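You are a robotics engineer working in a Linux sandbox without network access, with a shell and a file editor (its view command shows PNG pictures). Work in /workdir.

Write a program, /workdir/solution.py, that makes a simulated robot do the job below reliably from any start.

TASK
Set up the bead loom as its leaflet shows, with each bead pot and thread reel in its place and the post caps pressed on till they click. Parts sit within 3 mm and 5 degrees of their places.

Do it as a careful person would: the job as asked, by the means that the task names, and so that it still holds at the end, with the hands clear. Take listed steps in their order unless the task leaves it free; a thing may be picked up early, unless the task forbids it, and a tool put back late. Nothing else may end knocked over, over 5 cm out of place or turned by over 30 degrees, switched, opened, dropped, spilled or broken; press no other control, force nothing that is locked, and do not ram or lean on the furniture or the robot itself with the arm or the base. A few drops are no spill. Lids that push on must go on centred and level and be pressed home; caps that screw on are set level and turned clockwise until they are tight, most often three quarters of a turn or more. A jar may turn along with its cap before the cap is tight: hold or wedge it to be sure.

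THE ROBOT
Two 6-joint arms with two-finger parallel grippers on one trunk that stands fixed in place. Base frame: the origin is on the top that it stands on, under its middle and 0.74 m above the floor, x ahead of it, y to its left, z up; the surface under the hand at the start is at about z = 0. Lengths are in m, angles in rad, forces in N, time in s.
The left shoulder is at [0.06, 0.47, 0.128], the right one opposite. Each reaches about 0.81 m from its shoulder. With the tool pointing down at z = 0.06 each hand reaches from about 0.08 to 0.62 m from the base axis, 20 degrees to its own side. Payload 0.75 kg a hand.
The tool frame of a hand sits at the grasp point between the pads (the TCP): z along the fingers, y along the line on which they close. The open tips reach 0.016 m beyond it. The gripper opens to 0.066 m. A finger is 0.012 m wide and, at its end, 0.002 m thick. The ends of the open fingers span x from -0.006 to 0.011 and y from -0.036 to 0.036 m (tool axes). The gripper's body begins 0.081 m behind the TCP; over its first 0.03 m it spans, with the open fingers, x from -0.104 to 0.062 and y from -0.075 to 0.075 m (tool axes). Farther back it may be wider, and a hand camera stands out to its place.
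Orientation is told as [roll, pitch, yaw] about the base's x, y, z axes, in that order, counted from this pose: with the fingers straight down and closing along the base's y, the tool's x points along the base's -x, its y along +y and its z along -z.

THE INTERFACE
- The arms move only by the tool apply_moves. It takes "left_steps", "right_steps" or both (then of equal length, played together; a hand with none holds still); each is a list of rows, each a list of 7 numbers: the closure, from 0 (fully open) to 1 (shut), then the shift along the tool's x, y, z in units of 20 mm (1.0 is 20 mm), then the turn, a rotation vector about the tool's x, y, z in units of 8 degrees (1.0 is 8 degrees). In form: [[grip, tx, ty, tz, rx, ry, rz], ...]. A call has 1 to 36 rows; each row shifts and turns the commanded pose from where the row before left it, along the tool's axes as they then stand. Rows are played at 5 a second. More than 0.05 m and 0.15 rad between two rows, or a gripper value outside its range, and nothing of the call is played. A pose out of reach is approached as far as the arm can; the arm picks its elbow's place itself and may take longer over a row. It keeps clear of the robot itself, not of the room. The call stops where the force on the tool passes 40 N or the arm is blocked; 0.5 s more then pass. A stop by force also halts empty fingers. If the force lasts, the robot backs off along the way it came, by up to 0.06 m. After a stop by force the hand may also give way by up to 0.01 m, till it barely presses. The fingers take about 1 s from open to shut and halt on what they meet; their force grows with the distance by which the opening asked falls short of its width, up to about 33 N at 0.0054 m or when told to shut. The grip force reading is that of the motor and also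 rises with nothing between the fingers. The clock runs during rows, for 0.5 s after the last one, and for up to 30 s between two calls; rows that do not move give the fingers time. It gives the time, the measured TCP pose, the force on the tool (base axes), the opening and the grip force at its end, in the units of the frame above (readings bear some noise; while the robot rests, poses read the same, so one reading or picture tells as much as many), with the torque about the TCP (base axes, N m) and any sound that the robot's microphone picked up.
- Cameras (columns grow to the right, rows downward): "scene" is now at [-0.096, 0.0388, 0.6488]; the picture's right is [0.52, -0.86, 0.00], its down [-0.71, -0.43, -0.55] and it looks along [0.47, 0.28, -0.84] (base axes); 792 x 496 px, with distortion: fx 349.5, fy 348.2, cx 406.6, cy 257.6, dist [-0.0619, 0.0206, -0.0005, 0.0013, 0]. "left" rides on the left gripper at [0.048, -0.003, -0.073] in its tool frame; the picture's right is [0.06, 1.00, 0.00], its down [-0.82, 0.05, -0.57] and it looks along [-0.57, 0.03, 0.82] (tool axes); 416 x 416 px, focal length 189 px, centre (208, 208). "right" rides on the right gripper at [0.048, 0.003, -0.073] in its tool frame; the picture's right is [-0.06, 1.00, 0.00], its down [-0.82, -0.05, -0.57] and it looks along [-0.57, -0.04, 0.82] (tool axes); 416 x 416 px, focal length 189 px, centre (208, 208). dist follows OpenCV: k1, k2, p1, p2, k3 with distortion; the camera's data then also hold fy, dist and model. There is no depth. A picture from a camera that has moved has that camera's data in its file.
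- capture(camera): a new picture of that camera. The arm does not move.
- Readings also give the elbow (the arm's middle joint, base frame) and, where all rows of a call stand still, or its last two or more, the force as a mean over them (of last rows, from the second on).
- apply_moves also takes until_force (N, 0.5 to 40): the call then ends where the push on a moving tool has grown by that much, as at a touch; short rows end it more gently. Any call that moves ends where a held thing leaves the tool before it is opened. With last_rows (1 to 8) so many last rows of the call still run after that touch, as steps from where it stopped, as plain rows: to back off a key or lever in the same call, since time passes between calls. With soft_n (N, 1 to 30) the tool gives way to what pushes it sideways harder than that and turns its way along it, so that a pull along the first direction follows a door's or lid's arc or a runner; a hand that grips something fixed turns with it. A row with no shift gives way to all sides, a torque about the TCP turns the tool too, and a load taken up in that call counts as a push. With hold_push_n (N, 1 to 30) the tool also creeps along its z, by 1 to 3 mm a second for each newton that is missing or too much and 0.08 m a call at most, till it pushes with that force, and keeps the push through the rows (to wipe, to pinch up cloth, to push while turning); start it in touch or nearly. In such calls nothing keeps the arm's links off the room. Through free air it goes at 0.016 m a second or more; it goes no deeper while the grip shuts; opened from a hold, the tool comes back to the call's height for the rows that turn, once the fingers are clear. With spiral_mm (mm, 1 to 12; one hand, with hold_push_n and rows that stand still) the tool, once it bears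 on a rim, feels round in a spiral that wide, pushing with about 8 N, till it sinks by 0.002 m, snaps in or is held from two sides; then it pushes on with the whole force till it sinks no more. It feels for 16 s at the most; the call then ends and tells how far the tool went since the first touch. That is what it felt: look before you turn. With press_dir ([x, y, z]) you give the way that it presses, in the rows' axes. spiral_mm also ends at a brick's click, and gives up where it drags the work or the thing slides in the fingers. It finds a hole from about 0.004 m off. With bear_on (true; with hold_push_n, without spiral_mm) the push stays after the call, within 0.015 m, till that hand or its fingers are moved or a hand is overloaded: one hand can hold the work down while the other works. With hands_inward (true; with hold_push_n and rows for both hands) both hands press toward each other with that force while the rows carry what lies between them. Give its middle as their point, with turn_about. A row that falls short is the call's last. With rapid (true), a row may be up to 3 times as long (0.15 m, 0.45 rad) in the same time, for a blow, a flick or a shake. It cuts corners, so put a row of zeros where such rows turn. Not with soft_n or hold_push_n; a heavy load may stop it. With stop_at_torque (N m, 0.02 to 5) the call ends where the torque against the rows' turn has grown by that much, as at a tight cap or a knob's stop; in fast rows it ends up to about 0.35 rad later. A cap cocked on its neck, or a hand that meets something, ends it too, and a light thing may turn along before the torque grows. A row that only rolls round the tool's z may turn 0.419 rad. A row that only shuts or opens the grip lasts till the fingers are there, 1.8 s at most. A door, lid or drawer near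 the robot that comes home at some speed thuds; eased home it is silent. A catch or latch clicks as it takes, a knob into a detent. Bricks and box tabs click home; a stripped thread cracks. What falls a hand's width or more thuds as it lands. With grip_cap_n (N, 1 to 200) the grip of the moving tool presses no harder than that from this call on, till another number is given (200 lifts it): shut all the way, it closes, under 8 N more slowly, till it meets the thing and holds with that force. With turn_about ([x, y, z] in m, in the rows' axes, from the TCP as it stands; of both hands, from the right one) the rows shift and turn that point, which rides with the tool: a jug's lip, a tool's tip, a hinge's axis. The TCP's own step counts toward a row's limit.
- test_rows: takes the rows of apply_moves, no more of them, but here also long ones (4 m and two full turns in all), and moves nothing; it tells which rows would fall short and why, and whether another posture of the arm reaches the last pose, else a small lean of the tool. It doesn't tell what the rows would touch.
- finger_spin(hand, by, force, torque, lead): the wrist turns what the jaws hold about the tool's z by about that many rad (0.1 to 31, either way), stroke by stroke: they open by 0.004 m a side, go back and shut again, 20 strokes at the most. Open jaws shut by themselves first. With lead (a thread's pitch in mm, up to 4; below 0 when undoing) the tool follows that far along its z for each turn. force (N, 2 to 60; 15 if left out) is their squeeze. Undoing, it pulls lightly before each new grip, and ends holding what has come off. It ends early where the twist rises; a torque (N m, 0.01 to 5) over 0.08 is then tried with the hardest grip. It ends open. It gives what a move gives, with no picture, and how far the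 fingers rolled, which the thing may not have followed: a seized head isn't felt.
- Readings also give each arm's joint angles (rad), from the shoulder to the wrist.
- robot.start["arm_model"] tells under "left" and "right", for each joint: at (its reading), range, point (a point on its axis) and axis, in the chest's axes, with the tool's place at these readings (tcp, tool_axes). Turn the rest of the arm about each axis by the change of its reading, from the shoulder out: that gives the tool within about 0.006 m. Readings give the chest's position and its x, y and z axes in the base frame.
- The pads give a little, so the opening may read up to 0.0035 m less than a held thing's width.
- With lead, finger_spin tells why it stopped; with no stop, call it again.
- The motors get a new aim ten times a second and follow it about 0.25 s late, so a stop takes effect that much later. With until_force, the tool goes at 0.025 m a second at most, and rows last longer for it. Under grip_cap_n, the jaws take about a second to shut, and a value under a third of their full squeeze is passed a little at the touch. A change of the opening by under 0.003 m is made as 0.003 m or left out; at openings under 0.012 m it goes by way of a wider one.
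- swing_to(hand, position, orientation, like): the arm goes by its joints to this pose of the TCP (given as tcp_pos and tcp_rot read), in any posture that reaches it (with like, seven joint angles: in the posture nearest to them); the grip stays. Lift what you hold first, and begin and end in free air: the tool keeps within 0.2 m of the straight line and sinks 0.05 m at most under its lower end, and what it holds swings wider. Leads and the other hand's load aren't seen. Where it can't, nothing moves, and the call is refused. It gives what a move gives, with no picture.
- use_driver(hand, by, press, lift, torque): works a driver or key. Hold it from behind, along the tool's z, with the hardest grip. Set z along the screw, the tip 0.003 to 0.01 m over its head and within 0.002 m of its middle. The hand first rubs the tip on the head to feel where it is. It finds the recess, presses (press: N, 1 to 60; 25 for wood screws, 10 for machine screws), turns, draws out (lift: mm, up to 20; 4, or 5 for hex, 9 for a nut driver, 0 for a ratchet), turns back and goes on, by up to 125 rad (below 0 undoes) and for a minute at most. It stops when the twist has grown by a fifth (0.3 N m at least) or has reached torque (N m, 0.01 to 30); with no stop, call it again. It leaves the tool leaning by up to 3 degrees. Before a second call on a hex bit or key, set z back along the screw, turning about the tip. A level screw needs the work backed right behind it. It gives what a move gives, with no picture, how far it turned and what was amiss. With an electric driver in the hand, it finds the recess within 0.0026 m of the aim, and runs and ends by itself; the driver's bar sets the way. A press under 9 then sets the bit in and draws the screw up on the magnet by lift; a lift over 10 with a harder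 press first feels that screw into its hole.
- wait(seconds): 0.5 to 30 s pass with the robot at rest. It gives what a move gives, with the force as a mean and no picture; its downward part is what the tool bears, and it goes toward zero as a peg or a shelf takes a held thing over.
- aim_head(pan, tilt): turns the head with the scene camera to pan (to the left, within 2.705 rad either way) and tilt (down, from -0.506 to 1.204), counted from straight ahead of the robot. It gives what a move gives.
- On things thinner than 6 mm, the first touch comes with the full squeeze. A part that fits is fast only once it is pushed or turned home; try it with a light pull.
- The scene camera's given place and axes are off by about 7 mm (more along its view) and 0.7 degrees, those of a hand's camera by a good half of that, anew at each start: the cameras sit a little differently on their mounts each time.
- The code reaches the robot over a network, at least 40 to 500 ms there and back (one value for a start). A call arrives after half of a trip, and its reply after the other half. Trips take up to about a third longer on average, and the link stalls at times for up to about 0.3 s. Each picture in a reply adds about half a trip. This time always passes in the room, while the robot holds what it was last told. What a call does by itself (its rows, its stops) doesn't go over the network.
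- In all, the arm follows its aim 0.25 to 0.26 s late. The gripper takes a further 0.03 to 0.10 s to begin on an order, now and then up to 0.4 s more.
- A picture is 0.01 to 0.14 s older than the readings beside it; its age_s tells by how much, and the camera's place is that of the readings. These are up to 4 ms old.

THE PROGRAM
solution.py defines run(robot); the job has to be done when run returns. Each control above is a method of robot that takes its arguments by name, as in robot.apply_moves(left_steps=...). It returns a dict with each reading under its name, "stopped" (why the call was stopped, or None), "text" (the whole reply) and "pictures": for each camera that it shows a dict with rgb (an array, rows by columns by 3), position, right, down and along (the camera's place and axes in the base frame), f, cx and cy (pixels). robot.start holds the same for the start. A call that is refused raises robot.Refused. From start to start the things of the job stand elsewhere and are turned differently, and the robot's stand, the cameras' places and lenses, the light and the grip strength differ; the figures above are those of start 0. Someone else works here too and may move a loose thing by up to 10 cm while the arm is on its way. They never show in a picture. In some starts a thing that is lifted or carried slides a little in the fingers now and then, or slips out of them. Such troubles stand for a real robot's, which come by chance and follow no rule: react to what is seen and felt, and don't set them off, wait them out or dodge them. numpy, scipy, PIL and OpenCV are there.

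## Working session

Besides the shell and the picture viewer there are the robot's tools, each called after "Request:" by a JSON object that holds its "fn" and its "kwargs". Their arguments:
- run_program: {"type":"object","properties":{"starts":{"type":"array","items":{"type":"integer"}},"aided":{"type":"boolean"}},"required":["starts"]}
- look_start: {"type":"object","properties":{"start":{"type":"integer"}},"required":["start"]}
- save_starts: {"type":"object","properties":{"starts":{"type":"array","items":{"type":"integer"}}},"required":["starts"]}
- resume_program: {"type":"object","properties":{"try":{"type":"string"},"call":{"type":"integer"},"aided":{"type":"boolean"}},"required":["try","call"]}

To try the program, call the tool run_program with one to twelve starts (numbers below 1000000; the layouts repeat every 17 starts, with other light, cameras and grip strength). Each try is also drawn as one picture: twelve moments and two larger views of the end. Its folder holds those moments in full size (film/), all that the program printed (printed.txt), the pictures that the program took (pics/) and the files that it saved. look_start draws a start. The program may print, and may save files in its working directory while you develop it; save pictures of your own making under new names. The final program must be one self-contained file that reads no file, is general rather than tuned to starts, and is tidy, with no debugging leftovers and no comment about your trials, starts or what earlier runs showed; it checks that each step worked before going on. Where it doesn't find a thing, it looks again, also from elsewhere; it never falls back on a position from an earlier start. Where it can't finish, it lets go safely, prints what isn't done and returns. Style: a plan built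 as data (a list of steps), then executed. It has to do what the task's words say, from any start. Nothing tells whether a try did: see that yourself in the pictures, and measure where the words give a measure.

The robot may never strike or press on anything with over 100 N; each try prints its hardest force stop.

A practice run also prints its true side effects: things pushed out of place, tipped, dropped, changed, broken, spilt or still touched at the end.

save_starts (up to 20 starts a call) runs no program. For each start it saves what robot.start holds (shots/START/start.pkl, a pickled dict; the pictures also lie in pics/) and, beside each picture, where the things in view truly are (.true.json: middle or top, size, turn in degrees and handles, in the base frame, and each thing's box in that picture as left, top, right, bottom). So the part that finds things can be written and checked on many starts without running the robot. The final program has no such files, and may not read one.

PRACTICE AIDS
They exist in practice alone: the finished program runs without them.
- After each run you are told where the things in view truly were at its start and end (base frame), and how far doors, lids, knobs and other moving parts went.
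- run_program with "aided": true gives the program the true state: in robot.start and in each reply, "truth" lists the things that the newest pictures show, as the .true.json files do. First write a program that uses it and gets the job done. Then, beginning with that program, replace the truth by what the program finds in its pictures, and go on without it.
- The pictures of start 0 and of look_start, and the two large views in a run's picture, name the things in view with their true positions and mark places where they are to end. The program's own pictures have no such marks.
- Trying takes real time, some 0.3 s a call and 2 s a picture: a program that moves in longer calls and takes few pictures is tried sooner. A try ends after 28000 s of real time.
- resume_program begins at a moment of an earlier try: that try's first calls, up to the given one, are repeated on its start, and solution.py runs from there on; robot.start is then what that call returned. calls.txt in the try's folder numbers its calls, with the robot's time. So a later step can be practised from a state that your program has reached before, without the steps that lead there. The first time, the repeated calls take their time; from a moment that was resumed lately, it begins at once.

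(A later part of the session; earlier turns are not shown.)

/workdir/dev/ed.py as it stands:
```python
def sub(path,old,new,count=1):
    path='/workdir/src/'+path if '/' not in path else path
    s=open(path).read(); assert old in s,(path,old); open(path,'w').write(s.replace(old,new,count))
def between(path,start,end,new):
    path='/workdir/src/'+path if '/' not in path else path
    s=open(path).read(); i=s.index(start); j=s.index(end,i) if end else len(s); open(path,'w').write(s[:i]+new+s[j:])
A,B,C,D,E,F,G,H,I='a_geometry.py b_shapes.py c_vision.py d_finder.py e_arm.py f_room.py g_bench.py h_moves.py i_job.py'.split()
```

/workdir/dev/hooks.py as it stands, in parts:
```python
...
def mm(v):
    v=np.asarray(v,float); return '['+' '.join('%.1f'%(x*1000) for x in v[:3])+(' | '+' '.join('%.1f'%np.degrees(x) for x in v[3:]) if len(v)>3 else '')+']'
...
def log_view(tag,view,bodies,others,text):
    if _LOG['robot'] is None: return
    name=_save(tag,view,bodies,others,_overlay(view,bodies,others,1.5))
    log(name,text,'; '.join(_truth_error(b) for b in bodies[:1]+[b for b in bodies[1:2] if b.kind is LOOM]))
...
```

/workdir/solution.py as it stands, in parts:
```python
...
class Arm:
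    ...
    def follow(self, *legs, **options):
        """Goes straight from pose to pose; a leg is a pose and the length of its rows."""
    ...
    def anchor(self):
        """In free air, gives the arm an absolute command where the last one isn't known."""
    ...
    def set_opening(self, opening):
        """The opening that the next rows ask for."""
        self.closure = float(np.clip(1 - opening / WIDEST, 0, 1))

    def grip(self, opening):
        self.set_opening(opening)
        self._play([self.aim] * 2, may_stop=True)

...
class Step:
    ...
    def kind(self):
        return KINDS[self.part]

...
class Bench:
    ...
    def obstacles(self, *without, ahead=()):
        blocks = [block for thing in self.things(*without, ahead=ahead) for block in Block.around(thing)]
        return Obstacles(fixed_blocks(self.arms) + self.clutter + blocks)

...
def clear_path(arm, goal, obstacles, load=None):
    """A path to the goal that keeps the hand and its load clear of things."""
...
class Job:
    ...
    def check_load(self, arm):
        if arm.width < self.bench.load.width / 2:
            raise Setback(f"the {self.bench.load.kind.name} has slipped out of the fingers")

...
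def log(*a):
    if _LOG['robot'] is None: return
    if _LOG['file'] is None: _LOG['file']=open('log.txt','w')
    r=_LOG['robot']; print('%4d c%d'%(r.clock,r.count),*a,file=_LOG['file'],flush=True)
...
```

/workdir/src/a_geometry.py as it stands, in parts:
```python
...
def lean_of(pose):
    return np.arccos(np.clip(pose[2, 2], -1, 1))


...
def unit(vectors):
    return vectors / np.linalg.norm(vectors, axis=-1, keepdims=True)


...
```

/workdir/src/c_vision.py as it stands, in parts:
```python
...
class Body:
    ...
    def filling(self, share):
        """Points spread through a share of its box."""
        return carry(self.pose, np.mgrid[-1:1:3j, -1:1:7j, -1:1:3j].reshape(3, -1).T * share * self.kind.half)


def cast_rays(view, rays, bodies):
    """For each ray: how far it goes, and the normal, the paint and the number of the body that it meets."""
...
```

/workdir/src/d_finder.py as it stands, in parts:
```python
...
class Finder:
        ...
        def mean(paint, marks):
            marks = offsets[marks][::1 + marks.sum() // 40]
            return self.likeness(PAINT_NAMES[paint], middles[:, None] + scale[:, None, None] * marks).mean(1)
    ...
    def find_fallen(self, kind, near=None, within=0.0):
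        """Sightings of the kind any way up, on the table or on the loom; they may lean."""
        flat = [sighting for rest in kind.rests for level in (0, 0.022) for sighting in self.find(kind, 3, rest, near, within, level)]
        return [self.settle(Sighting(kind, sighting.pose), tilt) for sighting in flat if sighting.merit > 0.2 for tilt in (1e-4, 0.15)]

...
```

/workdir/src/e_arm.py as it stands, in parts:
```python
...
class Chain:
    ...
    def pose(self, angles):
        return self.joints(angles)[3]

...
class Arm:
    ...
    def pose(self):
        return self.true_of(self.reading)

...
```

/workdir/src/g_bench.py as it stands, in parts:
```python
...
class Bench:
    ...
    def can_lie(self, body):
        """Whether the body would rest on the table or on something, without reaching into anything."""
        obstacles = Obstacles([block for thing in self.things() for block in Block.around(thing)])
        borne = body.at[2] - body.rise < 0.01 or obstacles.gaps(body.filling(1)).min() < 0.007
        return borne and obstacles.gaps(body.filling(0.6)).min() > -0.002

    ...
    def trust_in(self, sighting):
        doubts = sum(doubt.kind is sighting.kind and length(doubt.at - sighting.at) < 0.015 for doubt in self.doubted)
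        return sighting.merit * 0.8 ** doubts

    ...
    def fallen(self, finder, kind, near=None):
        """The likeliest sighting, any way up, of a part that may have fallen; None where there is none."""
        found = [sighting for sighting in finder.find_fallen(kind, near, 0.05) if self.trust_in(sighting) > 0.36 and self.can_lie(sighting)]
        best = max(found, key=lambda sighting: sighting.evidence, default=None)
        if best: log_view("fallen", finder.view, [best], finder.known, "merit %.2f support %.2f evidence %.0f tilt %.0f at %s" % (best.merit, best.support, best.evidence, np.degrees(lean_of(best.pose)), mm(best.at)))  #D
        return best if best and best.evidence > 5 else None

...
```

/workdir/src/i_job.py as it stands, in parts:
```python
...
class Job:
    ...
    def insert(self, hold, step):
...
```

```bash
cd /workdir && python3 - <<'E'
import sys; sys.path.insert(0,'dev')
from ed import *
between(G,'    def fallen(self, finder, kind, near=None):','    def fit_load','''    def fallen(self, finder, kind, near=None):
        """The likeliest sighting, any way up, of a part that may have fallen; None where there is none."""
        def is_new(sighting):
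            rays = unit(sighting.filling(0.7) - finder.view.pose[:3, 3])
            return (cast_rays(finder.view, rays, self.loose + self.leaflets)[3] >= 0).mean() < 0.35
        found = [sighting for sighting in finder.find_fallen(kind, near, 0.05)
                 if self.trust_in(sighting) > 0.36 and self.can_lie(sighting) and is_new(sighting)]
        best = max(found, key=lambda sighting: sighting.evidence, default=None)
        if best: log_view("fallen", finder.view, [best], finder.known, "merit %.2f support %.2f evidence %.0f tilt %.0f at %s" % (best.merit, best.support, best.evidence, np.degrees(lean_of(best.pose)), mm(best.at)))  #D
        return best if best and best.evidence > (5 if near is None else 12) else None

''')
E
sed -n 110,303p src/c_vision.py
```

```text
    normal = np.tile(UP, (len(rays), 1))
    paint, owner = np.full(len(rays), PAINT_NAMES.index("table")), np.full(len(rays), -1)
    for number, body in enumerate(bodies):
        origin, local = carry(inverse(body.pose), eye), rays @ body.pose[:3, :3]
        for solid in body.solids:
            towards = solid.middle - origin
            near = np.flatnonzero(towards @ towards - (local @ towards) ** 2 < solid.radius ** 2)
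            if len(near):
                distance, face = solid.cast(origin, local[near])
                first = distance < reach[near]
                near = near[first]
                reach[near], normal[near] = distance[first], face[first] @ body.pose[:3, :3].T
                paint[near], owner[near] = PAINT_NAMES.index(solid.paint), number
    return reach, normal, paint, owner


class Outline:
    """Points on the edges of some bodies that a view should show, with the step in tone to expect at each."""

    def __init__(self, view, bodies, others=(), spacing=3.0):
        points, normals, owners = [], [], []
        for number, body in enumerate(bodies):
            to_camera = inverse(view.pose) @ body.pose
            eye = inverse(to_camera)[:3, 3]
            ends = np.vstack([solid.edges(eye) for solid in body.solids])
            local = carry(to_camera, ends)
            depth = np.maximum(local[:, :, 2].mean(1), 0.04)
            span = np.minimum(np.linalg.norm(np.diff(view.pixels(local), axis=1)[:, 0], axis=1),
                              2 * view.focal[0] * np.linalg.norm(ends[:, 1] - ends[:, 0], axis=1) / depth)
            count = np.diff(np.floor(np.r_[0, np.cumsum(span)] / spacing)).astype(int)
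            edge = np.repeat(np.arange(len(ends)), count)
            share = (np.arange(len(edge)) - np.repeat(np.cumsum(count) - count, count) + 0.5) / count[edge]
            along = ends[edge, 1] - ends[edge, 0]
            spots = ends[edge, 0] + share[:, None] * along
            local = carry(to_camera, spots)
            pixels = view.pixels(local)
            way = view.pixels(carry(to_camera, spots + 1e-3 * along)) - pixels
            keep = (local[:, 2] > 0.02) & view.shows(pixels)
            points.append(spots[keep])
            normals.append(way[keep, ::-1] * [1, -1] / np.linalg.norm(way[keep], axis=1)[:, None])
            owners.append(np.full(keep.sum(), number))
        self.view, self.bodies = view, bodies
        self.points, self.normals, self.owners = np.vstack(points), np.vstack(normals), np.concatenate(owners)
        self._keep_visible([*bodies, *others])

    def _keep_visible(self, scene):
        view, n = self.view, len(self.points)
        pixels = self.pixels(view.pose, [body.pose for body in self.bodies])
        world = self.in_frame(np.eye(4), [body.pose for body in self.bodies])
        distance = np.linalg.norm(world - view.pose[:3, 3], axis=1)
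        offsets = np.array([-0.12, 0.12, -1.6, 1.6])[:, None, None]
        reach, normal, paint, owner = cast_rays(view, view.rays(pixels + offsets * self.normals), scene)
        reach, normal, paint, owner = reach.reshape(4, n), normal.reshape(4, n, 3), paint.reshape(4, n), owner.reshape(4, n)
        slack = 0.0012 + 0.006 * distance
        here = (np.abs(reach[:2] - distance) < slack) & (owner[:2] == self.owners)
        covered = (reach[:2] < distance - slack).any(0)
        step = PAINT_TONES[paint[1]] - PAINT_TONES[paint[0]]
        contrast = np.linalg.norm(step / TONE_SPREAD, axis=1)
        self.plain = contrast < 0.8
        folded = ((normal[0] * normal[1]).sum(1) < 0.7) | ~here.all(0)
        clear = (paint[2:] == paint[:2]).all(0)
        self.strength = np.where(self.plain, 0.35, np.clip(contrast / 3, 0.35, 1)) * np.where(clear, 1, 0.4)
        self.detector = np.where(self.plain[:, None], [1 / 0.3, 0, 0],
                                 step / TONE_SPREAD ** 2 / np.maximum(contrast, 0.1)[:, None] ** 2)
        self.paints = paint[:2].T
        self.select(here.any(0) & ~covered & (~self.plain | (folded & clear)))

    def select(self, keep):
        for name in ("points", "normals", "owners", "plain", "strength", "detector", "paints"):
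            setattr(self, name, getattr(self, name)[keep])

    def in_frame(self, outer, poses):
        local = np.empty_like(self.points)
        back = inverse(outer)
        for number, pose in enumerate(poses):
            mine = self.owners == number
            local[mine] = carry(back @ pose, self.points[mine])
        return local

    def pixels(self, camera, poses):
        return self.view.pixels(self.in_frame(camera, poses))

    def response(self, pixels, blur):
        """How much the picture at pixels[i, j] looks like edge point i; about 1 for a full match."""
        grid = pixels.astype(np.float32)
        along_x, along_y = (cv2.remap(steps, grid, None, cv2.INTER_LINEAR) for steps in self.view.steps(blur))
        value = (np.einsum("ijk,ik->ij", along_x, (self.detector * self.normals[:, :1]).astype(np.float32))
                 + np.einsum("ijk,ik->ij", along_y, (self.detector * self.normals[:, 1:]).astype(np.float32)))
        return np.where(self.plain[:, None], np.abs(value), value)

    def match(self, pixels, reach):
        """Each point's offset along its normal to the likeliest edge nearby, and how good that edge is."""
        offsets = np.arange(-np.ceil(2 * reach) - 2, np.ceil(2 * reach) + 2.5) / 2
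        grid = np.float32(pixels[:, None] + offsets[:, None] * self.normals[:, None])
        profile, points = self.response(grid, 0.6), np.arange(len(pixels))
        middle = profile[:, 2:-2]
        peak = (middle >= profile[:, 1:-3]) & (middle > profile[:, 3:-1]) & (middle > 0.15)
        best = np.where(peak, np.minimum(middle, 1.0) * np.exp(-0.5 * (offsets[2:-2] / (0.8 * reach)) ** 2), 0).argmax(1)
        quality = np.where(peak, np.clip(middle / 0.5, 0, 1), 0)[points, best]
        profile *= cv2.remap(self.view.light, grid, None, cv2.INTER_LINEAR)
        before, top, after = (profile[points, best + step] for step in (0, 2, 4))
        offset = offsets[best + 2] + np.clip(0.5 * (before - after) / np.minimum(before - 2 * top + after, -1e-6), -0.9, 0.9)
        return np.where(quality > 0, offset, 0), quality


@dataclass
class Fit:
    values: np.ndarray      # the fitted unknowns
    spread: np.ndarray      # their covariance
    support: np.ndarray     # for each body, the share of its outline that the picture bears out
    seen: np.ndarray        # for each body, how much outline is in view


def place_all(view, bodies, model, values):
    view.pose, poses = model(values)
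    for body, pose in zip(bodies, poses):
        body.pose = pose


def search(view, bodies, others, model, trials, blur, spacing=4.0):
    """Scores rows of trial values, all near the first one, by how well the bodies' outlines meet edges."""
    place_all(view, bodies, model, trials[0])
    outline = Outline(view, bodies, others, spacing)
    if len(outline.points) < 6:
        return np.zeros(len(trials))
    start = outline.in_frame(*model(trials[0]))
    slopes = np.stack([(outline.in_frame(*model(trials[0] + step)) - start) / 1e-4
                       for step in np.eye(trials.shape[1]) * 1e-4], 1).astype(np.float32)
    scores = []
    for moves in np.array_split(trials - trials[0], 1 + len(trials) * len(start) // 100000):
        local = start[:, None].astype(np.float32) + moves.astype(np.float32) @ slopes
        scores.append(outline.strength @ np.clip(outline.response(view.pixels(local), blur), -0.2, 0.7))
    return np.concatenate(scores) / (0.7 * outline.strength.sum())


def refine(view, bodies, others, model, values, prior, reaches=(5, 3, 2, 1.5), mean=None, trust=1.0):
    """Fits the unknowns of `model` (values -> camera pose, body poses) to the edges; `prior` is their covariance."""
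    values, spacing = np.array(values, float), 2.5
    mean = np.zeros(len(values)) if mean is None else mean
    firmness = np.linalg.inv(np.diag(np.square(prior)) if np.ndim(prior) == 1 else prior)
    system = firmness
    for reach in reaches:
        place_all(view, bodies, model, values)
        outline = Outline(view, bodies, others, spacing)
        if len(outline.points) < 4:
            return Fit(values, np.linalg.inv(firmness), np.zeros(len(bodies)), np.zeros(len(bodies)))
        pixels = outline.pixels(*model(values))
        offset, quality = outline.match(pixels, reach)
        slope = np.stack([((outline.pixels(*model(values + step)) - pixels) * outline.normals).sum(1) / 1e-5
                          for step in np.eye(len(values)) * 1e-5], 1)
        change = np.zeros(len(values))
        for scale in (reach, reach / 2, reach / 3, reach / 3):
            weight = trust * outline.strength * quality / (1 + ((offset - slope @ change) / scale) ** 2) ** 2
            system = firmness + slope.T * weight @ slope
            change = np.linalg.solve(system, slope.T * weight @ offset - firmness @ (values - mean))
        values += change
    place_all(view, bodies, model, values)
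    borne = outline.strength * quality * (np.abs(offset - slope @ change) < 1.0)
    seen = np.bincount(outline.owners, outline.strength, len(bodies))
    return Fit(values, np.linalg.inv(system), np.bincount(outline.owners, borne, len(bodies)) / np.maximum(seen, 1e-6),
               seen * spacing)


def locate(view, bodies, others, model, prior, trust=1.0):
    """Like refine, but first searches, from coarse to fine, as far as the prior lets the outline stray."""
    prior = np.diag(np.square(prior)) if np.ndim(prior) == 1 else prior
    root, values = np.linalg.cholesky(prior), np.zeros(len(prior))
    place_all(view, bodies, model, values)
    outline = Outline(view, bodies, others, 6.0)
    if len(outline.points) < len(prior):
        return refine(view, bodies, others, model, values, prior, trust=trust)
    pixels = outline.pixels(*model(values))
    slope = np.stack([(outline.pixels(*model(1e-3 * way)) - pixels).ravel() / 1e-3 for way in root.T], 1)
    _, sizes, ways = np.linalg.svd(slope / np.sqrt(len(pixels)), full_matrices=False)
    reach, per_pixel = 2.7 * sizes, ways @ root.T / np.maximum(sizes, 1e-6)[:, None]
    while reach.max() > 3.5:
        step = 2.0
        while np.prod(2 * np.round(reach / step) + 1) > 5000:
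            step *= 1.1
        moves = lattice(0 * reach, **{f"v{k}": (half, step) for k, half in enumerate(reach)})
        trials = values + moves @ per_pixel
        scores = search(view, bodies, others, model, trials, round(step / 2), max(4.0, step))
        values = trials[(scores - 0.004 * (np.linalg.solve(root, trials.T) ** 2).sum(0)).argmax()]
        reach = np.minimum(reach, 1.2 * step)
    return refine(view, bodies, others, model, values, prior, (4, 3, 2, 1.5), trust=trust)


def lattice(start, **axes):
    """Trial values: `start`, then a grid about it; axes are given as v<index>=(half width, step)."""
    start = np.asarray(start, float)
    ticks = [np.arange(-round(half / step), round(half / step) + 1) * step for half, step in axes.values()]
    grid = np.zeros((int(np.prod([len(t) for t in ticks])), len(start)))
    grid[:, [int(name[1:]) for name in axes]] = np.stack(np.meshgrid(*ticks), -1).reshape(len(grid), -1)
    return np.vstack([start, start + grid])
```

```bash
cd /workdir && cat dev/build.py && cat > dev/x_drop2.py <<'E'
_plain_travel=Job.travel
_DROP={'n':0,'at':None,'last':None}
def _travel(self,arm,goal):
    start=int(os.getcwd().split('start')[-1]); b=self.bench
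    if _DROP['at'] is None:
        _DROP['rng']=np.random.default_rng(start); _DROP['at']=set(_DROP['rng'].choice(17,NDROPS,replace=False).tolist()) if start in DROP_STARTS else set()
        log('DROPS AT',_DROP['at'])
    if b.load and len(b.done) in _DROP['at'] and self.active is arm:
        _DROP['at'].remove(len(b.done)); arm.anchor()
        path=clear_path(arm,goal,b.obstacles(),b.load); k=int(len(path)*_DROP['rng'].uniform(0.05,0.75))
        arm.follow(*((q,0.045) for q in path[:k]),may_stop=True)
        arm.set_opening(arm.width+0.005); arm.follow(*((q,0.045) for q in path[k:k+2]),may_stop=True); arm.grip(arm.width+0.006); arm.grip(0)
        log('DROPPED',b.load.kind.name,'at',mm(arm.pose[:3,3])); self.check_load(arm)
    return _plain_travel(self,arm,goal)
Job.travel=_travel
NDROPS,DROP_STARTS=3,(52,54,55)
E
python3 dev/build.py dev/x_drop2.py && tail -30 solution.py | head -14
```

```text
import glob,sys
src=''.join(open(f).read() for f in sorted(glob.glob('/workdir/src/[a-z]_*.py')))
if 'final' in sys.argv:
    src=''.join(l for l in src.splitlines(True) if not l.rstrip().endswith('#D'))
else:
    src+='\n\n'+open('/workdir/dev/hooks.py').read()
    for extra in sys.argv[1:]: src+='\n\n'+open(extra).read()
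open('/workdir/solution.py','w').write(src); compile(src,'solution.py','exec'); print(len(src.splitlines()),'lines')
2439 lines
    d=pickle.load(open(path,'rb')); now=robot.start
    pic=dict(rgb=np.zeros((4,4,3),np.uint8),f=1,cx=1,cy=1,right=[1,0,0],down=[0,1,0],along=[0,0,1],position=[0,0,0])
    robot.start=dict(d['start'],pictures=dict(left=pic,right=pic)); job=Job(robot,PLAN); b=job.bench; watch(job)
    robot.count=int(os.path.basename(path)[:4])
    b.calibration.belief=d['belief']; b.done=[PLAN[i] for i in d['done']]; job.clicked=[PLAN[i] for i in d['clicked']]
    b.loose=[Body(KINDS[k],p,a) for k,p,a in d['loose']]; b.leaflets=[Body(LEAFLET,p) for p in d['leaflets']]; b.clutter=[Block(*k) for k in d['clutter']]
    b.head=d['head']; b.loom_found=job.ready=True
    if d['load']: b.load=Load(**dict(d['load'],kind=KINDS[d['load']['kind']]))
    for a,s in zip(b.arms,d['arms']):
        a.__dict__.update(s); a.reply=now
        if a.side==d['active']: job.active=a
    return job
```

Request:
{"fn": "run_program", "kwargs": {"starts": [50,51,53,58,60,52,54,55], "aided": true}}

```text
start 50: the program ran to its end; ended at 1151 s after 541 calls; force stops 0; side effects: none; picture: runs/022_start50/film.png
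truly, at the start (base frame, m): loom base middle [0.272, 0.103, 0.024], turned -87.0 degrees; slotted post middle [0.148, 0.198, 0.032], turned 98.0 degrees; slotted post middle [0.096, 0.306, 0.032], turned -8.0 degrees; slotted post middle [0.424, 0.18, 0.032], turned 123.0 degrees; slotted post middle [0.385, 0.397, 0.032], turned -83.0 degrees; warp roller middle [0.376, 0.225, 0.012], turned 0.0 degrees; warp comb middle [0.339, 0.347, 0.03], turned -87.0 degrees; warp roller middle [0.385, 0.035, 0.012], turned 0.0 degrees; warp comb middle [0.219, 0.381, 0.03], turned -71.0 degrees; red bead pot middle [0.434, 0.065, 0.014], turned 173.0 degrees; white bead pot middle [0.266, -0.148, 0.014], turned -108.0 degrees; blue bead pot middle [0.153, -0.076, 0.014], turned 58.0 degrees; black thread reel middle [0.323, -0.167, 0.019], turned -171.0 degrees; yellow thread reel middle [0.408, -0.125, 0.019], turned 5.0 degrees; post cap middle [0.545, -0.109, 0.008], turned -127.0 degrees; post cap middle [0.083, -0.103, 0.008], turned 86.0 degrees
truly, at the end (base frame, m): loom base middle [0.267, 0.091, 0.024], turned -87.0 degrees; slotted post middle [0.229, -0.056, 0.051], turned 93.0 degrees; slotted post middle [0.321, -0.051, 0.051], turned 93.0 degrees; slotted post middle [0.213, 0.233, 0.051], turned 93.0 degrees; slotted post middle [0.305, 0.238, 0.051], turned -87.0 degrees; warp roller middle [0.259, 0.235, 0.061], turned 93.0 degrees; warp comb middle [0.261, 0.192, 0.049], turned -87.0 degrees; warp roller middle [0.275, -0.054, 0.061], turned 93.0 degrees; warp comb middle [0.272, -0.012, 0.049], turned -87.0 degrees; red bead pot middle [0.238, 0.145, 0.033], turned 141.0 degrees; white bead pot middle [0.241, 0.089, 0.033], turned 94.0 degrees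; blue bead pot middle [0.244, 0.034, 0.033], turned 22.0 degrees; black thread reel middle [0.301, 0.128, 0.038], turned -6.0 degrees; yellow thread reel middle [0.305, 0.058, 0.038], turned 44.0 degrees; post cap middle [0.213, 0.233, 0.083], turned 93.0 degrees; post cap middle [0.305, 0.238, 0.083], turned -87.0 degrees
The loom is set up.

start 51: the program ran to its end; ended at 952 s after 605 calls; force stops 0; side effects: none; picture: runs/022_start51/film.png
truly, at the start (base frame, m): loom base middle [0.169, 0.245, 0.024], turned 0.0 degrees; slotted post middle [0.383, 0.522, 0.032], turned -20.0 degrees; slotted post middle [0.257, 0.52, 0.032], turned 60.0 degrees; slotted post middle [0.294, 0.09, 0.032], turned 66.0 degrees; slotted post middle [0.208, 0.453, 0.032], turned -132.0 degrees; warp roller middle [0.126, 0.092, 0.012], turned -93.0 degrees; warp comb middle [0.308, 0.365, 0.03], turned -73.0 degrees; warp roller middle [0.401, 0.105, 0.012], turned -157.0 degrees; warp comb middle [0.317, 0.492, 0.03], turned -167.0 degrees; red bead pot middle [0.436, -0.01, 0.014], turned -68.0 degrees; white bead pot middle [0.398, 0.241, 0.014], turned -177.0 degrees; blue bead pot middle [0.111, -0.014, 0.014], turned 67.0 degrees; black thread reel middle [0.304, -0.164, 0.019], turned 146.0 degrees; yellow thread reel middle [0.527, 0.388, 0.019], turned -54.0 degrees; post cap middle [0.312, 0.016, 0.008], turned 2.0 degrees; post cap middle [0.196, -0.027, 0.008], turned -73.0 degrees
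truly, at the end (base frame, m): loom base middle [0.233, 0.292, 0.024], turned 29.0 degrees; slotted post middle [0.128, 0.182, 0.051], turned 29.0 degrees; slotted post middle [0.383, 0.321, 0.051], turned 29.0 degrees; slotted post middle [0.084, 0.262, 0.051], turned 29.0 degrees; slotted post middle [0.339, 0.402, 0.051], turned -151.0 degrees; warp roller middle [0.36, 0.362, 0.061], turned -151.0 degrees; warp comb middle [0.323, 0.341, 0.049], turned 29.0 degrees; warp roller middle [0.106, 0.222, 0.061], turned -151.0 degrees; warp comb middle [0.144, 0.242, 0.049], turned -151.0 degrees; red bead pot middle [0.196, 0.242, 0.033], turned -164.0 degrees; white bead pot middle [0.246, 0.269, 0.033], turned -148.0 degrees; blue bead pot middle [0.295, 0.296, 0.033], turned 62.0 degrees; black thread reel middle [0.185, 0.307, 0.038], turned 85.0 degrees; yellow thread reel middle [0.247, 0.34, 0.038], turned -169.0 degrees; post cap middle [0.128, 0.182, 0.083], turned -151.0 degrees; post cap middle [0.383, 0.321, 0.083], turned -151.0 degrees
The loom is set up.

start 53: the program ran to its end; ended at 989 s after 617 calls; force stops 0; side effects: none; picture: runs/022_start53/film.png
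truly, at the start (base frame, m): loom base middle [0.264, 0.112, 0.024], turned -83.0 degrees; slotted post middle [0.276, 0.323, 0.032], turned -76.0 degrees; slotted post middle [0.13, 0.213, 0.032], turned -144.0 degrees; slotted post middle [0.439, 0.26, 0.032], turned -41.0 degrees; slotted post middle [0.092, 0.037, 0.032], turned -18.0 degrees; warp roller middle [0.391, 0.21, 0.012], turned -3.0 degrees; warp comb middle [0.439, 0.332, 0.03], turned -100.0 degrees; warp roller middle [0.382, -0.033, 0.012], turned 2.0 degrees; warp comb middle [0.042, 0.311, 0.03], turned -174.0 degrees; red bead pot middle [0.297, -0.107, 0.014], turned 33.0 degrees; white bead pot middle [0.439, -0.067, 0.014], turned 97.0 degrees; blue bead pot middle [0.109, -0.184, 0.014], turned -4.0 degrees; black thread reel middle [0.412, -0.147, 0.019], turned 46.0 degrees; yellow thread reel middle [0.443, 0.05, 0.019], turned 78.0 degrees; post cap middle [0.187, -0.155, 0.008], turned -175.0 degrees; post cap middle [0.203, -0.208, 0.008], turned 68.0 degrees
truly, at the end (base frame, m): loom base middle [0.259, 0.115, 0.024], turned -83.0 degrees; slotted post middle [0.232, -0.034, 0.051], turned 97.0 degrees; slotted post middle [0.196, 0.253, 0.051], turned 97.0 degrees; slotted post middle [0.287, 0.264, 0.051], turned 97.0 degrees; slotted post middle [0.323, -0.023, 0.051], turned -83.0 degrees; warp roller middle [0.242, 0.259, 0.061], turned 97.0 degrees; warp comb middle [0.247, 0.217, 0.049], turned -83.0 degrees; warp roller middle [0.277, -0.028, 0.061], turned -83.0 degrees; warp comb middle [0.272, 0.014, 0.049], turned -83.0 degrees; red bead pot middle [0.227, 0.167, 0.033], turned -122.0 degrees; white bead pot middle [0.234, 0.111, 0.033], turned 152.0 degrees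; blue bead pot middle [0.24, 0.057, 0.033], turned -53.0 degrees; black thread reel middle [0.291, 0.154, 0.038], turned -1.0 degrees; yellow thread reel middle [0.299, 0.085, 0.038], turned 69.0 degrees; post cap middle [0.196, 0.253, 0.083], turned 97.0 degrees; post cap middle [0.232, -0.034, 0.083], turned 97.0 degrees
The loom is set up.

start 58: the program ran to its end; ended at 899 s after 507 calls; force stops 0; side effects: none; picture: runs/022_start58/film.png
truly, at the start (base frame, m): loom base middle [0.27, 0.08, 0.024], turned -90.0 degrees; slotted post middle [0.445, 0.376, 0.032], turned 87.0 degrees; slotted post middle [0.401, 0.111, 0.032], turned 95.0 degrees; slotted post middle [0.191, 0.343, 0.032], turned -64.0 degrees; slotted post middle [0.508, 0.396, 0.032], turned -126.0 degrees; warp roller middle [0.089, 0.138, 0.012], turned -10.0 degrees; warp comb middle [0.435, 0.291, 0.03], turned -35.0 degrees; warp roller middle [0.402, -0.064, 0.012], turned 8.0 degrees; warp comb middle [0.347, 0.375, 0.03], turned -26.0 degrees; red bead pot middle [0.076, -0.116, 0.014], turned -109.0 degrees; white bead pot middle [0.419, 0.053, 0.014], turned 8.0 degrees; blue bead pot middle [0.489, -0.24, 0.014], turned -36.0 degrees; black thread reel middle [0.163, -0.08, 0.019], turned -52.0 degrees; yellow thread reel middle [0.452, 0.18, 0.019], turned -159.0 degrees; post cap middle [0.466, -0.121, 0.008], turned -93.0 degrees; post cap middle [0.462, -0.053, 0.008], turned 26.0 degrees
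truly, at the end (base frame, m): loom base middle [0.268, 0.081, 0.024], turned -89.0 degrees; slotted post middle [0.224, -0.064, 0.051], turned 91.0 degrees; slotted post middle [0.22, 0.226, 0.051], turned 91.0 degrees; slotted post middle [0.316, -0.063, 0.051], turned 91.0 degrees; slotted post middle [0.312, 0.227, 0.051], turned 91.0 degrees; warp roller middle [0.266, 0.226, 0.061], turned -89.0 degrees; warp comb middle [0.267, 0.184, 0.049], turned -90.0 degrees; warp roller middle [0.269, -0.064, 0.061], turned -89.0 degrees; warp comb middle [0.269, -0.021, 0.049], turned 90.0 degrees; red bead pot middle [0.241, 0.137, 0.033], turned 160.0 degrees; white bead pot middle [0.241, 0.081, 0.033], turned -156.0 degrees; blue bead pot middle [0.242, 0.025, 0.033], turned 0.0 degrees; black thread reel middle [0.303, 0.117, 0.038], turned -141.0 degrees; yellow thread reel middle [0.304, 0.046, 0.038], turned -140.0 degrees; post cap middle [0.312, 0.227, 0.083], turned -90.0 degrees; post cap middle [0.22, 0.226, 0.083], turned -89.0 degrees
The loom is set up.

start 60: the program ran to its end; ended at 1115 s after 629 calls; force stops 0; side effects: none; picture: runs/022_start60/film.png
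truly, at the start (base frame, m): loom base middle [0.286, 0.142, 0.024], turned -92.0 degrees; slotted post middle [0.073, 0.16, 0.032], turned -41.0 degrees; slotted post middle [0.136, 0.061, 0.032], turned -28.0 degrees; slotted post middle [0.324, 0.417, 0.032], turned -147.0 degrees; slotted post middle [0.186, 0.434, 0.032], turned 89.0 degrees; warp roller middle [0.394, 0.229, 0.012], turned 5.0 degrees; warp comb middle [0.431, 0.37, 0.03], turned -152.0 degrees; warp roller middle [0.392, 0.025, 0.012], turned 3.0 degrees; warp comb middle [0.382, 0.508, 0.03], turned -148.0 degrees; red bead pot middle [0.34, -0.1, 0.014], turned -58.0 degrees; white bead pot middle [0.371, -0.176, 0.014], turned 100.0 degrees; blue bead pot middle [0.459, -0.1, 0.014], turned -5.0 degrees; black thread reel middle [0.451, 0.016, 0.019], turned -62.0 degrees; yellow thread reel middle [0.456, 0.152, 0.019], turned -20.0 degrees; post cap middle [0.159, 0.179, 0.008], turned 63.0 degrees; post cap middle [0.049, -0.092, 0.008], turned 168.0 degrees
truly, at the end (base frame, m): loom base middle [0.284, 0.142, 0.024], turned -92.0 degrees; slotted post middle [0.327, -0.004, 0.051], turned 88.0 degrees; slotted post middle [0.334, 0.285, 0.051], turned -92.0 degrees; slotted post middle [0.243, 0.288, 0.051], turned 89.0 degrees; slotted post middle [0.235, -0.002, 0.051], turned -91.0 degrees; warp roller middle [0.288, 0.287, 0.061], turned 88.0 degrees; warp comb middle [0.287, 0.244, 0.049], turned -92.0 degrees; warp roller middle [0.282, -0.003, 0.061], turned 88.0 degrees; warp comb middle [0.282, 0.04, 0.049], turned -92.0 degrees; red bead pot middle [0.261, 0.199, 0.033], turned -42.0 degrees; white bead pot middle [0.258, 0.143, 0.033], turned -84.0 degrees;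 blue bead pot middle [0.257, 0.087, 0.033], turned 68.0 degrees; black thread reel middle [0.321, 0.176, 0.038], turned -65.0 degrees; yellow thread reel middle [0.319, 0.106, 0.038], turned -5.0 degrees; post cap middle [0.243, 0.288, 0.083], turned 88.0 degrees; post cap middle [0.334, 0.285, 0.083], turned 88.0 degrees
Not done: roller at 145, 0 mm (the left arm stopped: stopped in row 7 (left hand): the held thing left the tool; the commanded pose is now the measured one)

start 52: the program ran to its end; ended at 3409 s after 1708 calls; force stops 3, the hardest at 43 N; side effects: none; picture: runs/022_start52/film.png
truly, at the start (base frame, m): loom base middle [0.283, 0.154, 0.024], turned -87.0 degrees; slotted post middle [0.095, 0.113, 0.032], turned -53.0 degrees; slotted post middle [0.446, 0.441, 0.032], turned -76.0 degrees; slotted post middle [0.162, 0.311, 0.032], turned 126.0 degrees; slotted post middle [0.106, 0.187, 0.032], turned 67.0 degrees; warp roller middle [0.213, 0.423, 0.012], turned 147.0 degrees; warp comb middle [0.047, 0.309, 0.03], turned 22.0 degrees; warp roller middle [0.428, 0.198, 0.012], turned -14.0 degrees; warp comb middle [0.355, 0.448, 0.03], turned 102.0 degrees; red bead pot middle [0.09, 0.028, 0.014], turned 88.0 degrees; white bead pot middle [0.202, -0.079, 0.014], turned -126.0 degrees; blue bead pot middle [0.252, -0.197, 0.014], turned -71.0 degrees; black thread reel middle [0.499, -0.15, 0.019], turned 144.0 degrees; yellow thread reel middle [0.332, -0.071, 0.019], turned -176.0 degrees; post cap middle [0.405, -0.053, 0.008], turned 24.0 degrees; post cap middle [0.418, -0.11, 0.008], turned 80.0 degrees
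truly, at the end (base frame, m): loom base middle [0.284, 0.154, 0.024], turned -88.0 degrees; slotted post middle [0.243, 0.007, 0.051], turned 92.0 degrees; slotted post middle [0.234, 0.298, 0.051], turned -88.0 degrees; slotted post middle [0.326, 0.3, 0.051], turned 92.0 degrees; slotted post middle [0.335, 0.011, 0.051], turned 92.0 degrees; warp roller middle [0.288, 0.009, 0.061], turned 92.0 degrees; warp comb middle [0.287, 0.052, 0.049], turned 92.0 degrees; warp roller middle [0.278, 0.299, 0.061], turned 92.0 degrees; warp comb middle [0.281, 0.256, 0.049], turned 92.0 degrees; red bead pot middle [0.256, 0.209, 0.033], turned 125.0 degrees; white bead pot middle [0.259, 0.153, 0.033], turned 129.0 degrees; blue bead pot middle [0.26, 0.097, 0.033], turned 167.0 degrees; black thread reel middle [0.319, 0.19, 0.038], turned 164.0 degrees; yellow thread reel middle [0.321, 0.12, 0.038], turned 86.0 degrees; post cap middle [0.234, 0.297, 0.084], turned -88.0 degrees; post cap middle [0.444, 0.473, 0.008], turned 0.0 degrees
Not done: yellow reel at 35, 36 mm (the yellow reel has slipped out of the fingers)
Not done: post at 145, 46 mm (it is not in its place)
Not done: roller at 145, 0 mm (it is not in its place)
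Not done: cap at -145, 46 mm (the cap does not go in)
Not done: cap at 145, -46 mm (no way was found to bring the cap to its place)
Not done: cap at 145, 46 mm (it is not in its place)

start 54: the program ran to its end; ended at 2471 s after 1097 calls; force stops 1, the hardest at 41 N; side effects: none; picture: runs/022_start54/film.png
truly, at the start (base frame, m): loom base middle [0.263, 0.211, 0.024], turned -92.0 degrees; slotted post middle [0.282, 0.492, 0.032], turned 41.0 degrees; slotted post middle [0.37, 0.466, 0.032], turned 2.0 degrees; slotted post middle [0.493, 0.5, 0.032], turned 103.0 degrees; slotted post middle [0.113, 0.201, 0.032], turned 131.0 degrees; warp roller middle [0.387, 0.269, 0.012], turned -3.0 degrees; warp comb middle [0.105, 0.297, 0.03], turned 159.0 degrees; warp roller middle [0.374, 0.077, 0.012], turned -6.0 degrees; warp comb middle [0.441, 0.32, 0.03], turned 11.0 degrees; red bead pot middle [0.211, -0.041, 0.014], turned 34.0 degrees; white bead pot middle [0.375, -0.062, 0.014], turned -3.0 degrees; blue bead pot middle [0.432, -0.076, 0.014], turned 87.0 degrees; black thread reel middle [0.43, 0.131, 0.019], turned -133.0 degrees; yellow thread reel middle [0.374, 0.395, 0.019], turned -70.0 degrees; post cap middle [0.44, 0.06, 0.008], turned 15.0 degrees; post cap middle [0.13, -0.055, 0.008], turned -84.0 degrees
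truly, at the end (base frame, m): loom base middle [0.261, 0.219, 0.024], turned -92.0 degrees; slotted post middle [0.312, 0.363, 0.051], turned -92.0 degrees; slotted post middle [0.22, 0.366, 0.051], turned -92.0 degrees; slotted post middle [0.21, 0.076, 0.051], turned 88.0 degrees; slotted post middle [0.302, 0.073, 0.051], turned 88.0 degrees; warp roller middle [0.257, 0.074, 0.061], turned -92.0 degrees; warp comb middle [0.265, 0.321, 0.049], turned 88.0 degrees; warp roller middle [0.267, 0.364, 0.061], turned -92.0 degrees; warp comb middle [0.407, 0.134, 0.011], turned -109.0 degrees; red bead pot middle [0.238, 0.276, 0.033], turned -40.0 degrees; white bead pot middle [0.236, 0.22, 0.033], turned -5.0 degrees; blue bead pot middle [0.233, 0.164, 0.033], turned 67.0 degrees; black thread reel middle [0.299, 0.253, 0.038], turned 57.0 degrees; yellow thread reel middle [0.296, 0.183, 0.038], turned -81.0 degrees; post cap middle [0.302, 0.073, 0.083], turned 88.0 degrees; post cap middle [0.22, 0.366, 0.083], turned -92.0 degrees
Not done: comb at 102, 0 mm (no comb is in sight)

start 55: the program ran to its end; ended at 1262 s after 662 calls; force stops 0; side effects: none; picture: runs/022_start55/film.png
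truly, at the start (base frame, m): loom base middle [0.258, 0.096, 0.024], turned -87.0 degrees; slotted post middle [0.456, 0.057, 0.032], turned -163.0 degrees; slotted post middle [0.081, 0.136, 0.032], turned -5.0 degrees; slotted post middle [0.413, 0.161, 0.032], turned -74.0 degrees; slotted post middle [0.149, 0.292, 0.032], turned -169.0 degrees; warp roller middle [0.431, 0.398, 0.012], turned -6.0 degrees; warp comb middle [0.05, 0.263, 0.03], turned 4.0 degrees; warp roller middle [0.553, -0.226, 0.012], turned 163.0 degrees; warp comb middle [0.322, 0.37, 0.03], turned 163.0 degrees; red bead pot middle [0.207, -0.241, 0.014], turned -92.0 degrees; white bead pot middle [0.288, -0.148, 0.014], turned 93.0 degrees; blue bead pot middle [0.385, 0.037, 0.014], turned -90.0 degrees; black thread reel middle [0.435, -0.047, 0.019], turned -3.0 degrees; yellow thread reel middle [0.441, 0.213, 0.019], turned 31.0 degrees; post cap middle [0.436, -0.132, 0.008], turned 87.0 degrees; post cap middle [0.107, -0.248, 0.008], turned -48.0 degrees
truly, at the end (base frame, m): loom base middle [0.258, 0.1, 0.024], turned -87.0 degrees; slotted post middle [0.295, 0.247, 0.051], turned -87.0 degrees; slotted post middle [0.221, -0.047, 0.051], turned 94.0 degrees; slotted post middle [0.203, 0.242, 0.051], turned -86.0 degrees; slotted post middle [0.313, -0.042, 0.051], turned -87.0 degrees; warp roller middle [0.249, 0.245, 0.061], turned 94.0 degrees; warp comb middle [0.264, -0.002, 0.049], turned 93.0 degrees; warp roller middle [0.267, -0.045, 0.061], turned 94.0 degrees; warp comb middle [0.252, 0.201, 0.049], turned -87.0 degrees; red bead pot middle [0.229, 0.154, 0.033], turned 110.0 degrees; white bead pot middle [0.232, 0.098, 0.033], turned -48.0 degrees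; blue bead pot middle [0.235, 0.042, 0.033], turned -140.0 degrees; black thread reel middle [0.292, 0.137, 0.038], turned 1.0 degrees; yellow thread reel middle [0.296, 0.067, 0.038], turned 51.0 degrees; post cap middle [0.221, -0.047, 0.083], turned -87.0 degrees; post cap middle [0.295, 0.247, 0.083], turned -87.0 degrees
The loom is set up.
```

```bash
cd /workdir; grep -n "SETBACK\|!!\|DROP" runs/022_start5[0138]/log.txt | grep -v "snap" | cut -c1-220; echo; grep -v "creep\|held first\|^ *[0-9]* c[0-9]*     " runs/022_start60/log.txt | awk '/== roller at 145/{f=1} f' | cut -c1-230 | head -60
```

```text
runs/022_start50/log.txt:1:   0 c0 DROPS AT set()
runs/022_start50/log.txt:113: 284 c128 !! apply_moves stopped in row 6 (right hand): it sank and bears again, or is held from two sides; the commanded pose is now t {}
runs/022_start50/log.txt:252: 544 c274 !! apply_moves stopped in row 6 (left hand): it sank and bears again, or is held from two sides; the commanded pose is now th {}
runs/022_start50/log.txt:276: 593 c299 !! apply_moves stopped in row 6 (left hand): it sank and bears again, or is held from two sides; the commanded pose is now th {}
runs/022_start51/log.txt:1:   0 c0 DROPS AT set()
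runs/022_start51/log.txt:221: 394 c249 !! apply_moves stopped in row 6 (left hand): it sank and bears again, or is held from two sides; the commanded pose is now th {}
runs/022_start51/log.txt:369: 640 c412 !! apply_moves stopped in row 5 (left hand): the held thing left the tool; the commanded pose is now the measured one {}
runs/022_start51/log.txt:370: 640 c412 SETBACK the left arm stopped: stopped in row 5 (left hand): the held thing left the tool; the commanded pose is now the measured one
runs/022_start53/log.txt:1:   0 c0 DROPS AT set()
runs/022_start53/log.txt:56: 119 c68 SETBACK the right hand has come down on something
runs/022_start53/log.txt:68: 141 c80 SETBACK the right hand has come down on something
runs/022_start53/log.txt:80: 165 c92 SETBACK the right hand has come down on something
runs/022_start53/log.txt:239: 441 c274 !! apply_moves stopped in row 6 (left hand): it sank and bears again, or is held from two sides; the commanded pose is now th {}
runs/022_start58/log.txt:1:   0 c0 DROPS AT set()

 634 c366 == roller at 145, 0 mm   final left from [394.9 27.3 11.5] width 20 place [0.0 0.0 -0.8] tilt 9>9 lean -12 roll 0.00 cost 0.5 1.5 0.0 cpu 34
 639 c368 090_spot merit 0.72 support 0.91 moved [-3.2 -2.3 -1.1 | 0.0 0.0 -0.3] roller err [-0.3 0.1 -1.6] -0.4
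 643 c371 091_spot merit 0.47 support 0.62 moved [0.3 -0.2 0.1 | 0.0 -0.0 -0.1] roller err [-0.1 -0.1 -1.5] -0.4
 651 c376 gripped width 19.8 off [-0.4 -0.0 -0.5 | 0.0 0.0 -0.2]
 654 c377 !! apply_moves stopped in row 7 (left hand): the held thing left the tool; the commanded pose is now the measured one {}
 654 c377 SETBACK the left arm stopped: stopped in row 7 (left hand): the held thing left the tool; the commanded pose is now the measured one
 662 c383 092_survey missing ['roller'] leaflets 2 merits cap:0.86 cap:0.84 cap:0.82 cap:0.82 cpu 37
 666 c385 093_survey missing ['roller'] leaflets 2 merits cap:0.86 cap:0.84 cap:0.82 cap:0.82 cpu 38
 669 c387 094_survey missing ['roller'] leaflets 2 merits cap:0.86 cap:0.84 cap:0.82 cap:0.82 cpu 39
 676 c391 095_survey missing ['roller'] leaflets 2 merits cap:0.86 cap:0.84 cap:0.82 cap:0.82 cpu 41
 676 c391 096_fallen merit 0.66 support 0.77 evidence 98 tilt 0 at [371.7 20.4 12.6] roller err [0.7 0.4 0.6] -0.1
 681 c393 097_fallen merit 0.72 support 0.90 evidence 81 tilt 0 at [370.8 21.2 12.0] roller err [-0.2 1.2 0.0] 0.3
 681 c393 == roller at 145, 0 mm   RELAY to [440.0 475.0 11.5] left from [370.8 21.2 12.0] width 7 place [-46.0 0.0 1.0] tilt 9>0 lean -12 roll 0.00 cost 2.2 1.6 3.5 cpu 59
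 704 c396 098_spot merit 0.67 support 0.86 moved [0.7 -0.5 -0.3 | 0.0 -0.0 0.1] roller err [0.4 0.7 -0.3] 0.4
 708 c399 099_spot merit 0.58 support 0.77 moved [-0.4 0.4 0.6 | 0.0 -0.0 -0.1] roller err [-0.0 1.2 0.3] 0.4
 715 c404 gripped width 6.9 off [-1.8 -0.5 -1.5 | -0.2 0.2 -0.5]
 717 c405 -- put RELAY at [440.0 475.0 11.5] cost 1.6
 726 c407 100_held  roller err [2.0 0.9 -0.6] 0.9
 735 c412 stood [1.1 0.8 1.1 | 0.2 -0.3 -0.0]
 739 c414 == roller at 145, 0 mm   final left from [441.2 475.8 11.5] width 20 place [0.0 0.0 -0.8] tilt 0>0 lean 0 roll 0.00 cost 0.0 1.0 0.0 cpu 66
 742 c417 101_spot merit 0.80 support 0.86 moved [0.9 1.6 -3.0 | 0.0 0.0 -0.3] roller err [2.0 1.4 -3.5] -0.3
 745 c420 102_spot merit 0.71 support 0.80 moved [0.6 0.1 -1.0 | 0.0 0.0 0.1] roller err [2.6 1.5 -4.5] -0.1
 753 c425 gripped width 19.5 off [-0.9 -0.3 -2.4 | -0.0 0.1 -0.4]
 755 c426 -- put final cost 1.0
 759 c428 103_loom seen True [np.float64(0.71)] roller err [1.2 1.3 0.8] 42.4; loom err [1.1 0.5 0.0] 0.3
 763 c432 104_loom seen True [np.float64(0.68)] roller err [0.9 0.6 0.3] 41.0; loom err [1.1 0.5 0.0] 0.3
 766 c434 at entry [-0.2 0.2 27.9 | 0.0 -0.0 0.1] 
 767 c435 entered [-0.1 -0.3 22.7 | -0.3 -0.2 0.1]  [1.1, -3.2, 3.2]
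 770 c436 entered [-0.5 -0.9 2.2 | -0.5 -0.2 -0.2] roller [0.28, -0.005, 0.061] yaw -111 z [0.05, 0.073] [1.5, -2.0, 4.3]
 773 c438 let go roller [0.28, -0.003, 0.061] yaw 88 z [0.047, 0.075]
 773 c439 105_loom seen True [np.float64(0.69)] loom err [1.3 0.9 0.0] 0.3
 773 c439 106_check roller at 145, 0 mm support 0.61 off [0.1 0.1 0.5 | 0.0 0.1 -1.3] roller err [1.2 1.1 -0.8] -0.9
 773 c439 == cap at -145, -46 mm   final left from [158.8 179.5 8.0] width 34 place [0.0 0.0 2.5] tilt 0>0 lean 0 roll 0.00 cost 0.6 0.3 0.0 cpu 68
 777 c441 107_spot merit 0.70 support 0.82 moved [0.5 -0.1 1.3 | 0.0 0.0 -0.3] cap err [0.3 0.4 1.3] 0.7
 780 c444 108_spot merit 0.80 support 0.89 moved [-0.5 0.3 1.1 | 0.0 0.0 -0.5] cap err [-0.2 0.7 2.3] 0.1
 786 c448 gripped width 33.3 off [0.5 0.1 -0.9 | 0.3 -0.1 -0.0]
 789 c449 -- put final cost 0.3
 790 c451 109_loom seen True [np.float64(0.62), np.float64(0.65)] cap err [2.2 1.6 0.3] 0.0; loom err [2.0 1.2 0.0] 0.3
 794 c454 110_loom seen True [np.float64(0.67)] cap err [2.4 0.7 -0.5] -0.7; loom err [1.9 0.9 0.0] 0.2
 799 c458 at corner [0.7 0.7 0. ] [5.2 -5.4 10.6 | 14.6 13.6 0.1] cap [0.247, 0.283, 0.094] yaw 87 z [0.079, 0.109]
 803 c459 hooked [0.1 -0.3 1.4 | -0.2 -0.4 -0.1] cap [0.243, 0.288, 0.084] yaw 88 z [0.076, 0.092] [-6.0, 6.5, 9.2]
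 806 c461 let go cap [0.242, 0.288, 0.084] yaw 88 z [0.076, 0.092]
 808 c463 111_loom seen True [np.float64(0.85)] loom err [1.5 1.0 0.0] 0.2
 815 c467 !! apply_moves  {'heard': 'snap'}
 815 c467 pressed 16 [1.1 -0.2 -0.6 | -0.4 -0.2 -0.1] [-0.5, 2.8, 11.2] ['snap'] cap [0.243, 0.287, 0.083] yaw 88 z [0.075, 0.091]
 817 c469 == cap at -145, 46 mm   RELAY to [440.0 50.0 8.0] right from [47.7 -90.6 8.0] width 30 place [0.0 0.0 2.5] tilt 0>0 lean -36 roll 0.00 cost 2.6 1.9 3.7 cpu 73
 832 c473 112_spot merit 0.81 support 0.99 moved [-0.1 2.4 0.1 | 0.0 0.0 -0.5] cap err [-1.4 3.7 0.1] -0.2
 834 c474 == cap at -145, 46 mm   RELAY to [440.0 0.0 8.0] right from [166.2 -54.1 8.0] width 34 place [0.0 0.0 2.5] tilt 0>0 lean 24 roll 0.00 cost 3.6 0.7 4.1 cpu 77
 843 c476 113_spot merit 0.93 support 0.98 moved [0.9 0.3 1.4 | -0.0 -0.0 1.2] cap err [118.1 38.2 1.4] 72.3
 845 c477 == cap at -145, 46 mm   RELAY to [440.0 50.0 8.0] right from [47.6 -88.3 8.1] width 30 place [0.0 0.0 2.5] tilt 0>0 lean 36 roll 0.00 cost 2.9 2.2 3.7 cpu 82
 851 c479 114_spot merit 0.87 support 0.96 moved [0.5 -1.0 0.4 | -0.0 -0.0 0.2] cap err [-0.9 2.8 0.5] -0.0
 855 c482 115_spot merit 0.87 support 0.93 moved [-0.1 0.7 0.4 | -0.0 -0.0 -0.0] cap err [-0.9 3.5 0.9] -0.1
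 861 c486 gripped width 29.1 off [-1.7 -0.3 -1.0 | 0.1 0.4 0.1]
 863 c487 -- put RELAY at [440.0 50.0 8.0] cost 2.3
 870 c489 116_held  cap err [-0.4 -1.6 2.4] -0.4
 878 c494 stood [0.7 2.3 2.3 | 0.6 -0.2 -0.0]
 882 c496 == cap at -145, 46 mm   final left from [440.7 52.4 8.0] width 34 place [0.0 0.0 2.5] tilt 0>0 lean -12 roll 0.00 cost 0.4 0.6 0.0 cpu 85
 892 c500 117_spot merit 0.89 support 0.99 moved [0.3 3.0 0.5 | 0.0 0.0 -0.0] cap err [0.0 0.4 0.5] -0.0
 895 c503 118_spot merit 0.91 support 1.00 moved [-0.2 0.2 -1.2 | -0.0 0.0 -0.2] cap err [-0.2 0.6 -0.6] -0.3
 901 c507 gripped width 33.3 off [0.5 0.6 -2.3 | -0.0 0.0 -0.0]
```

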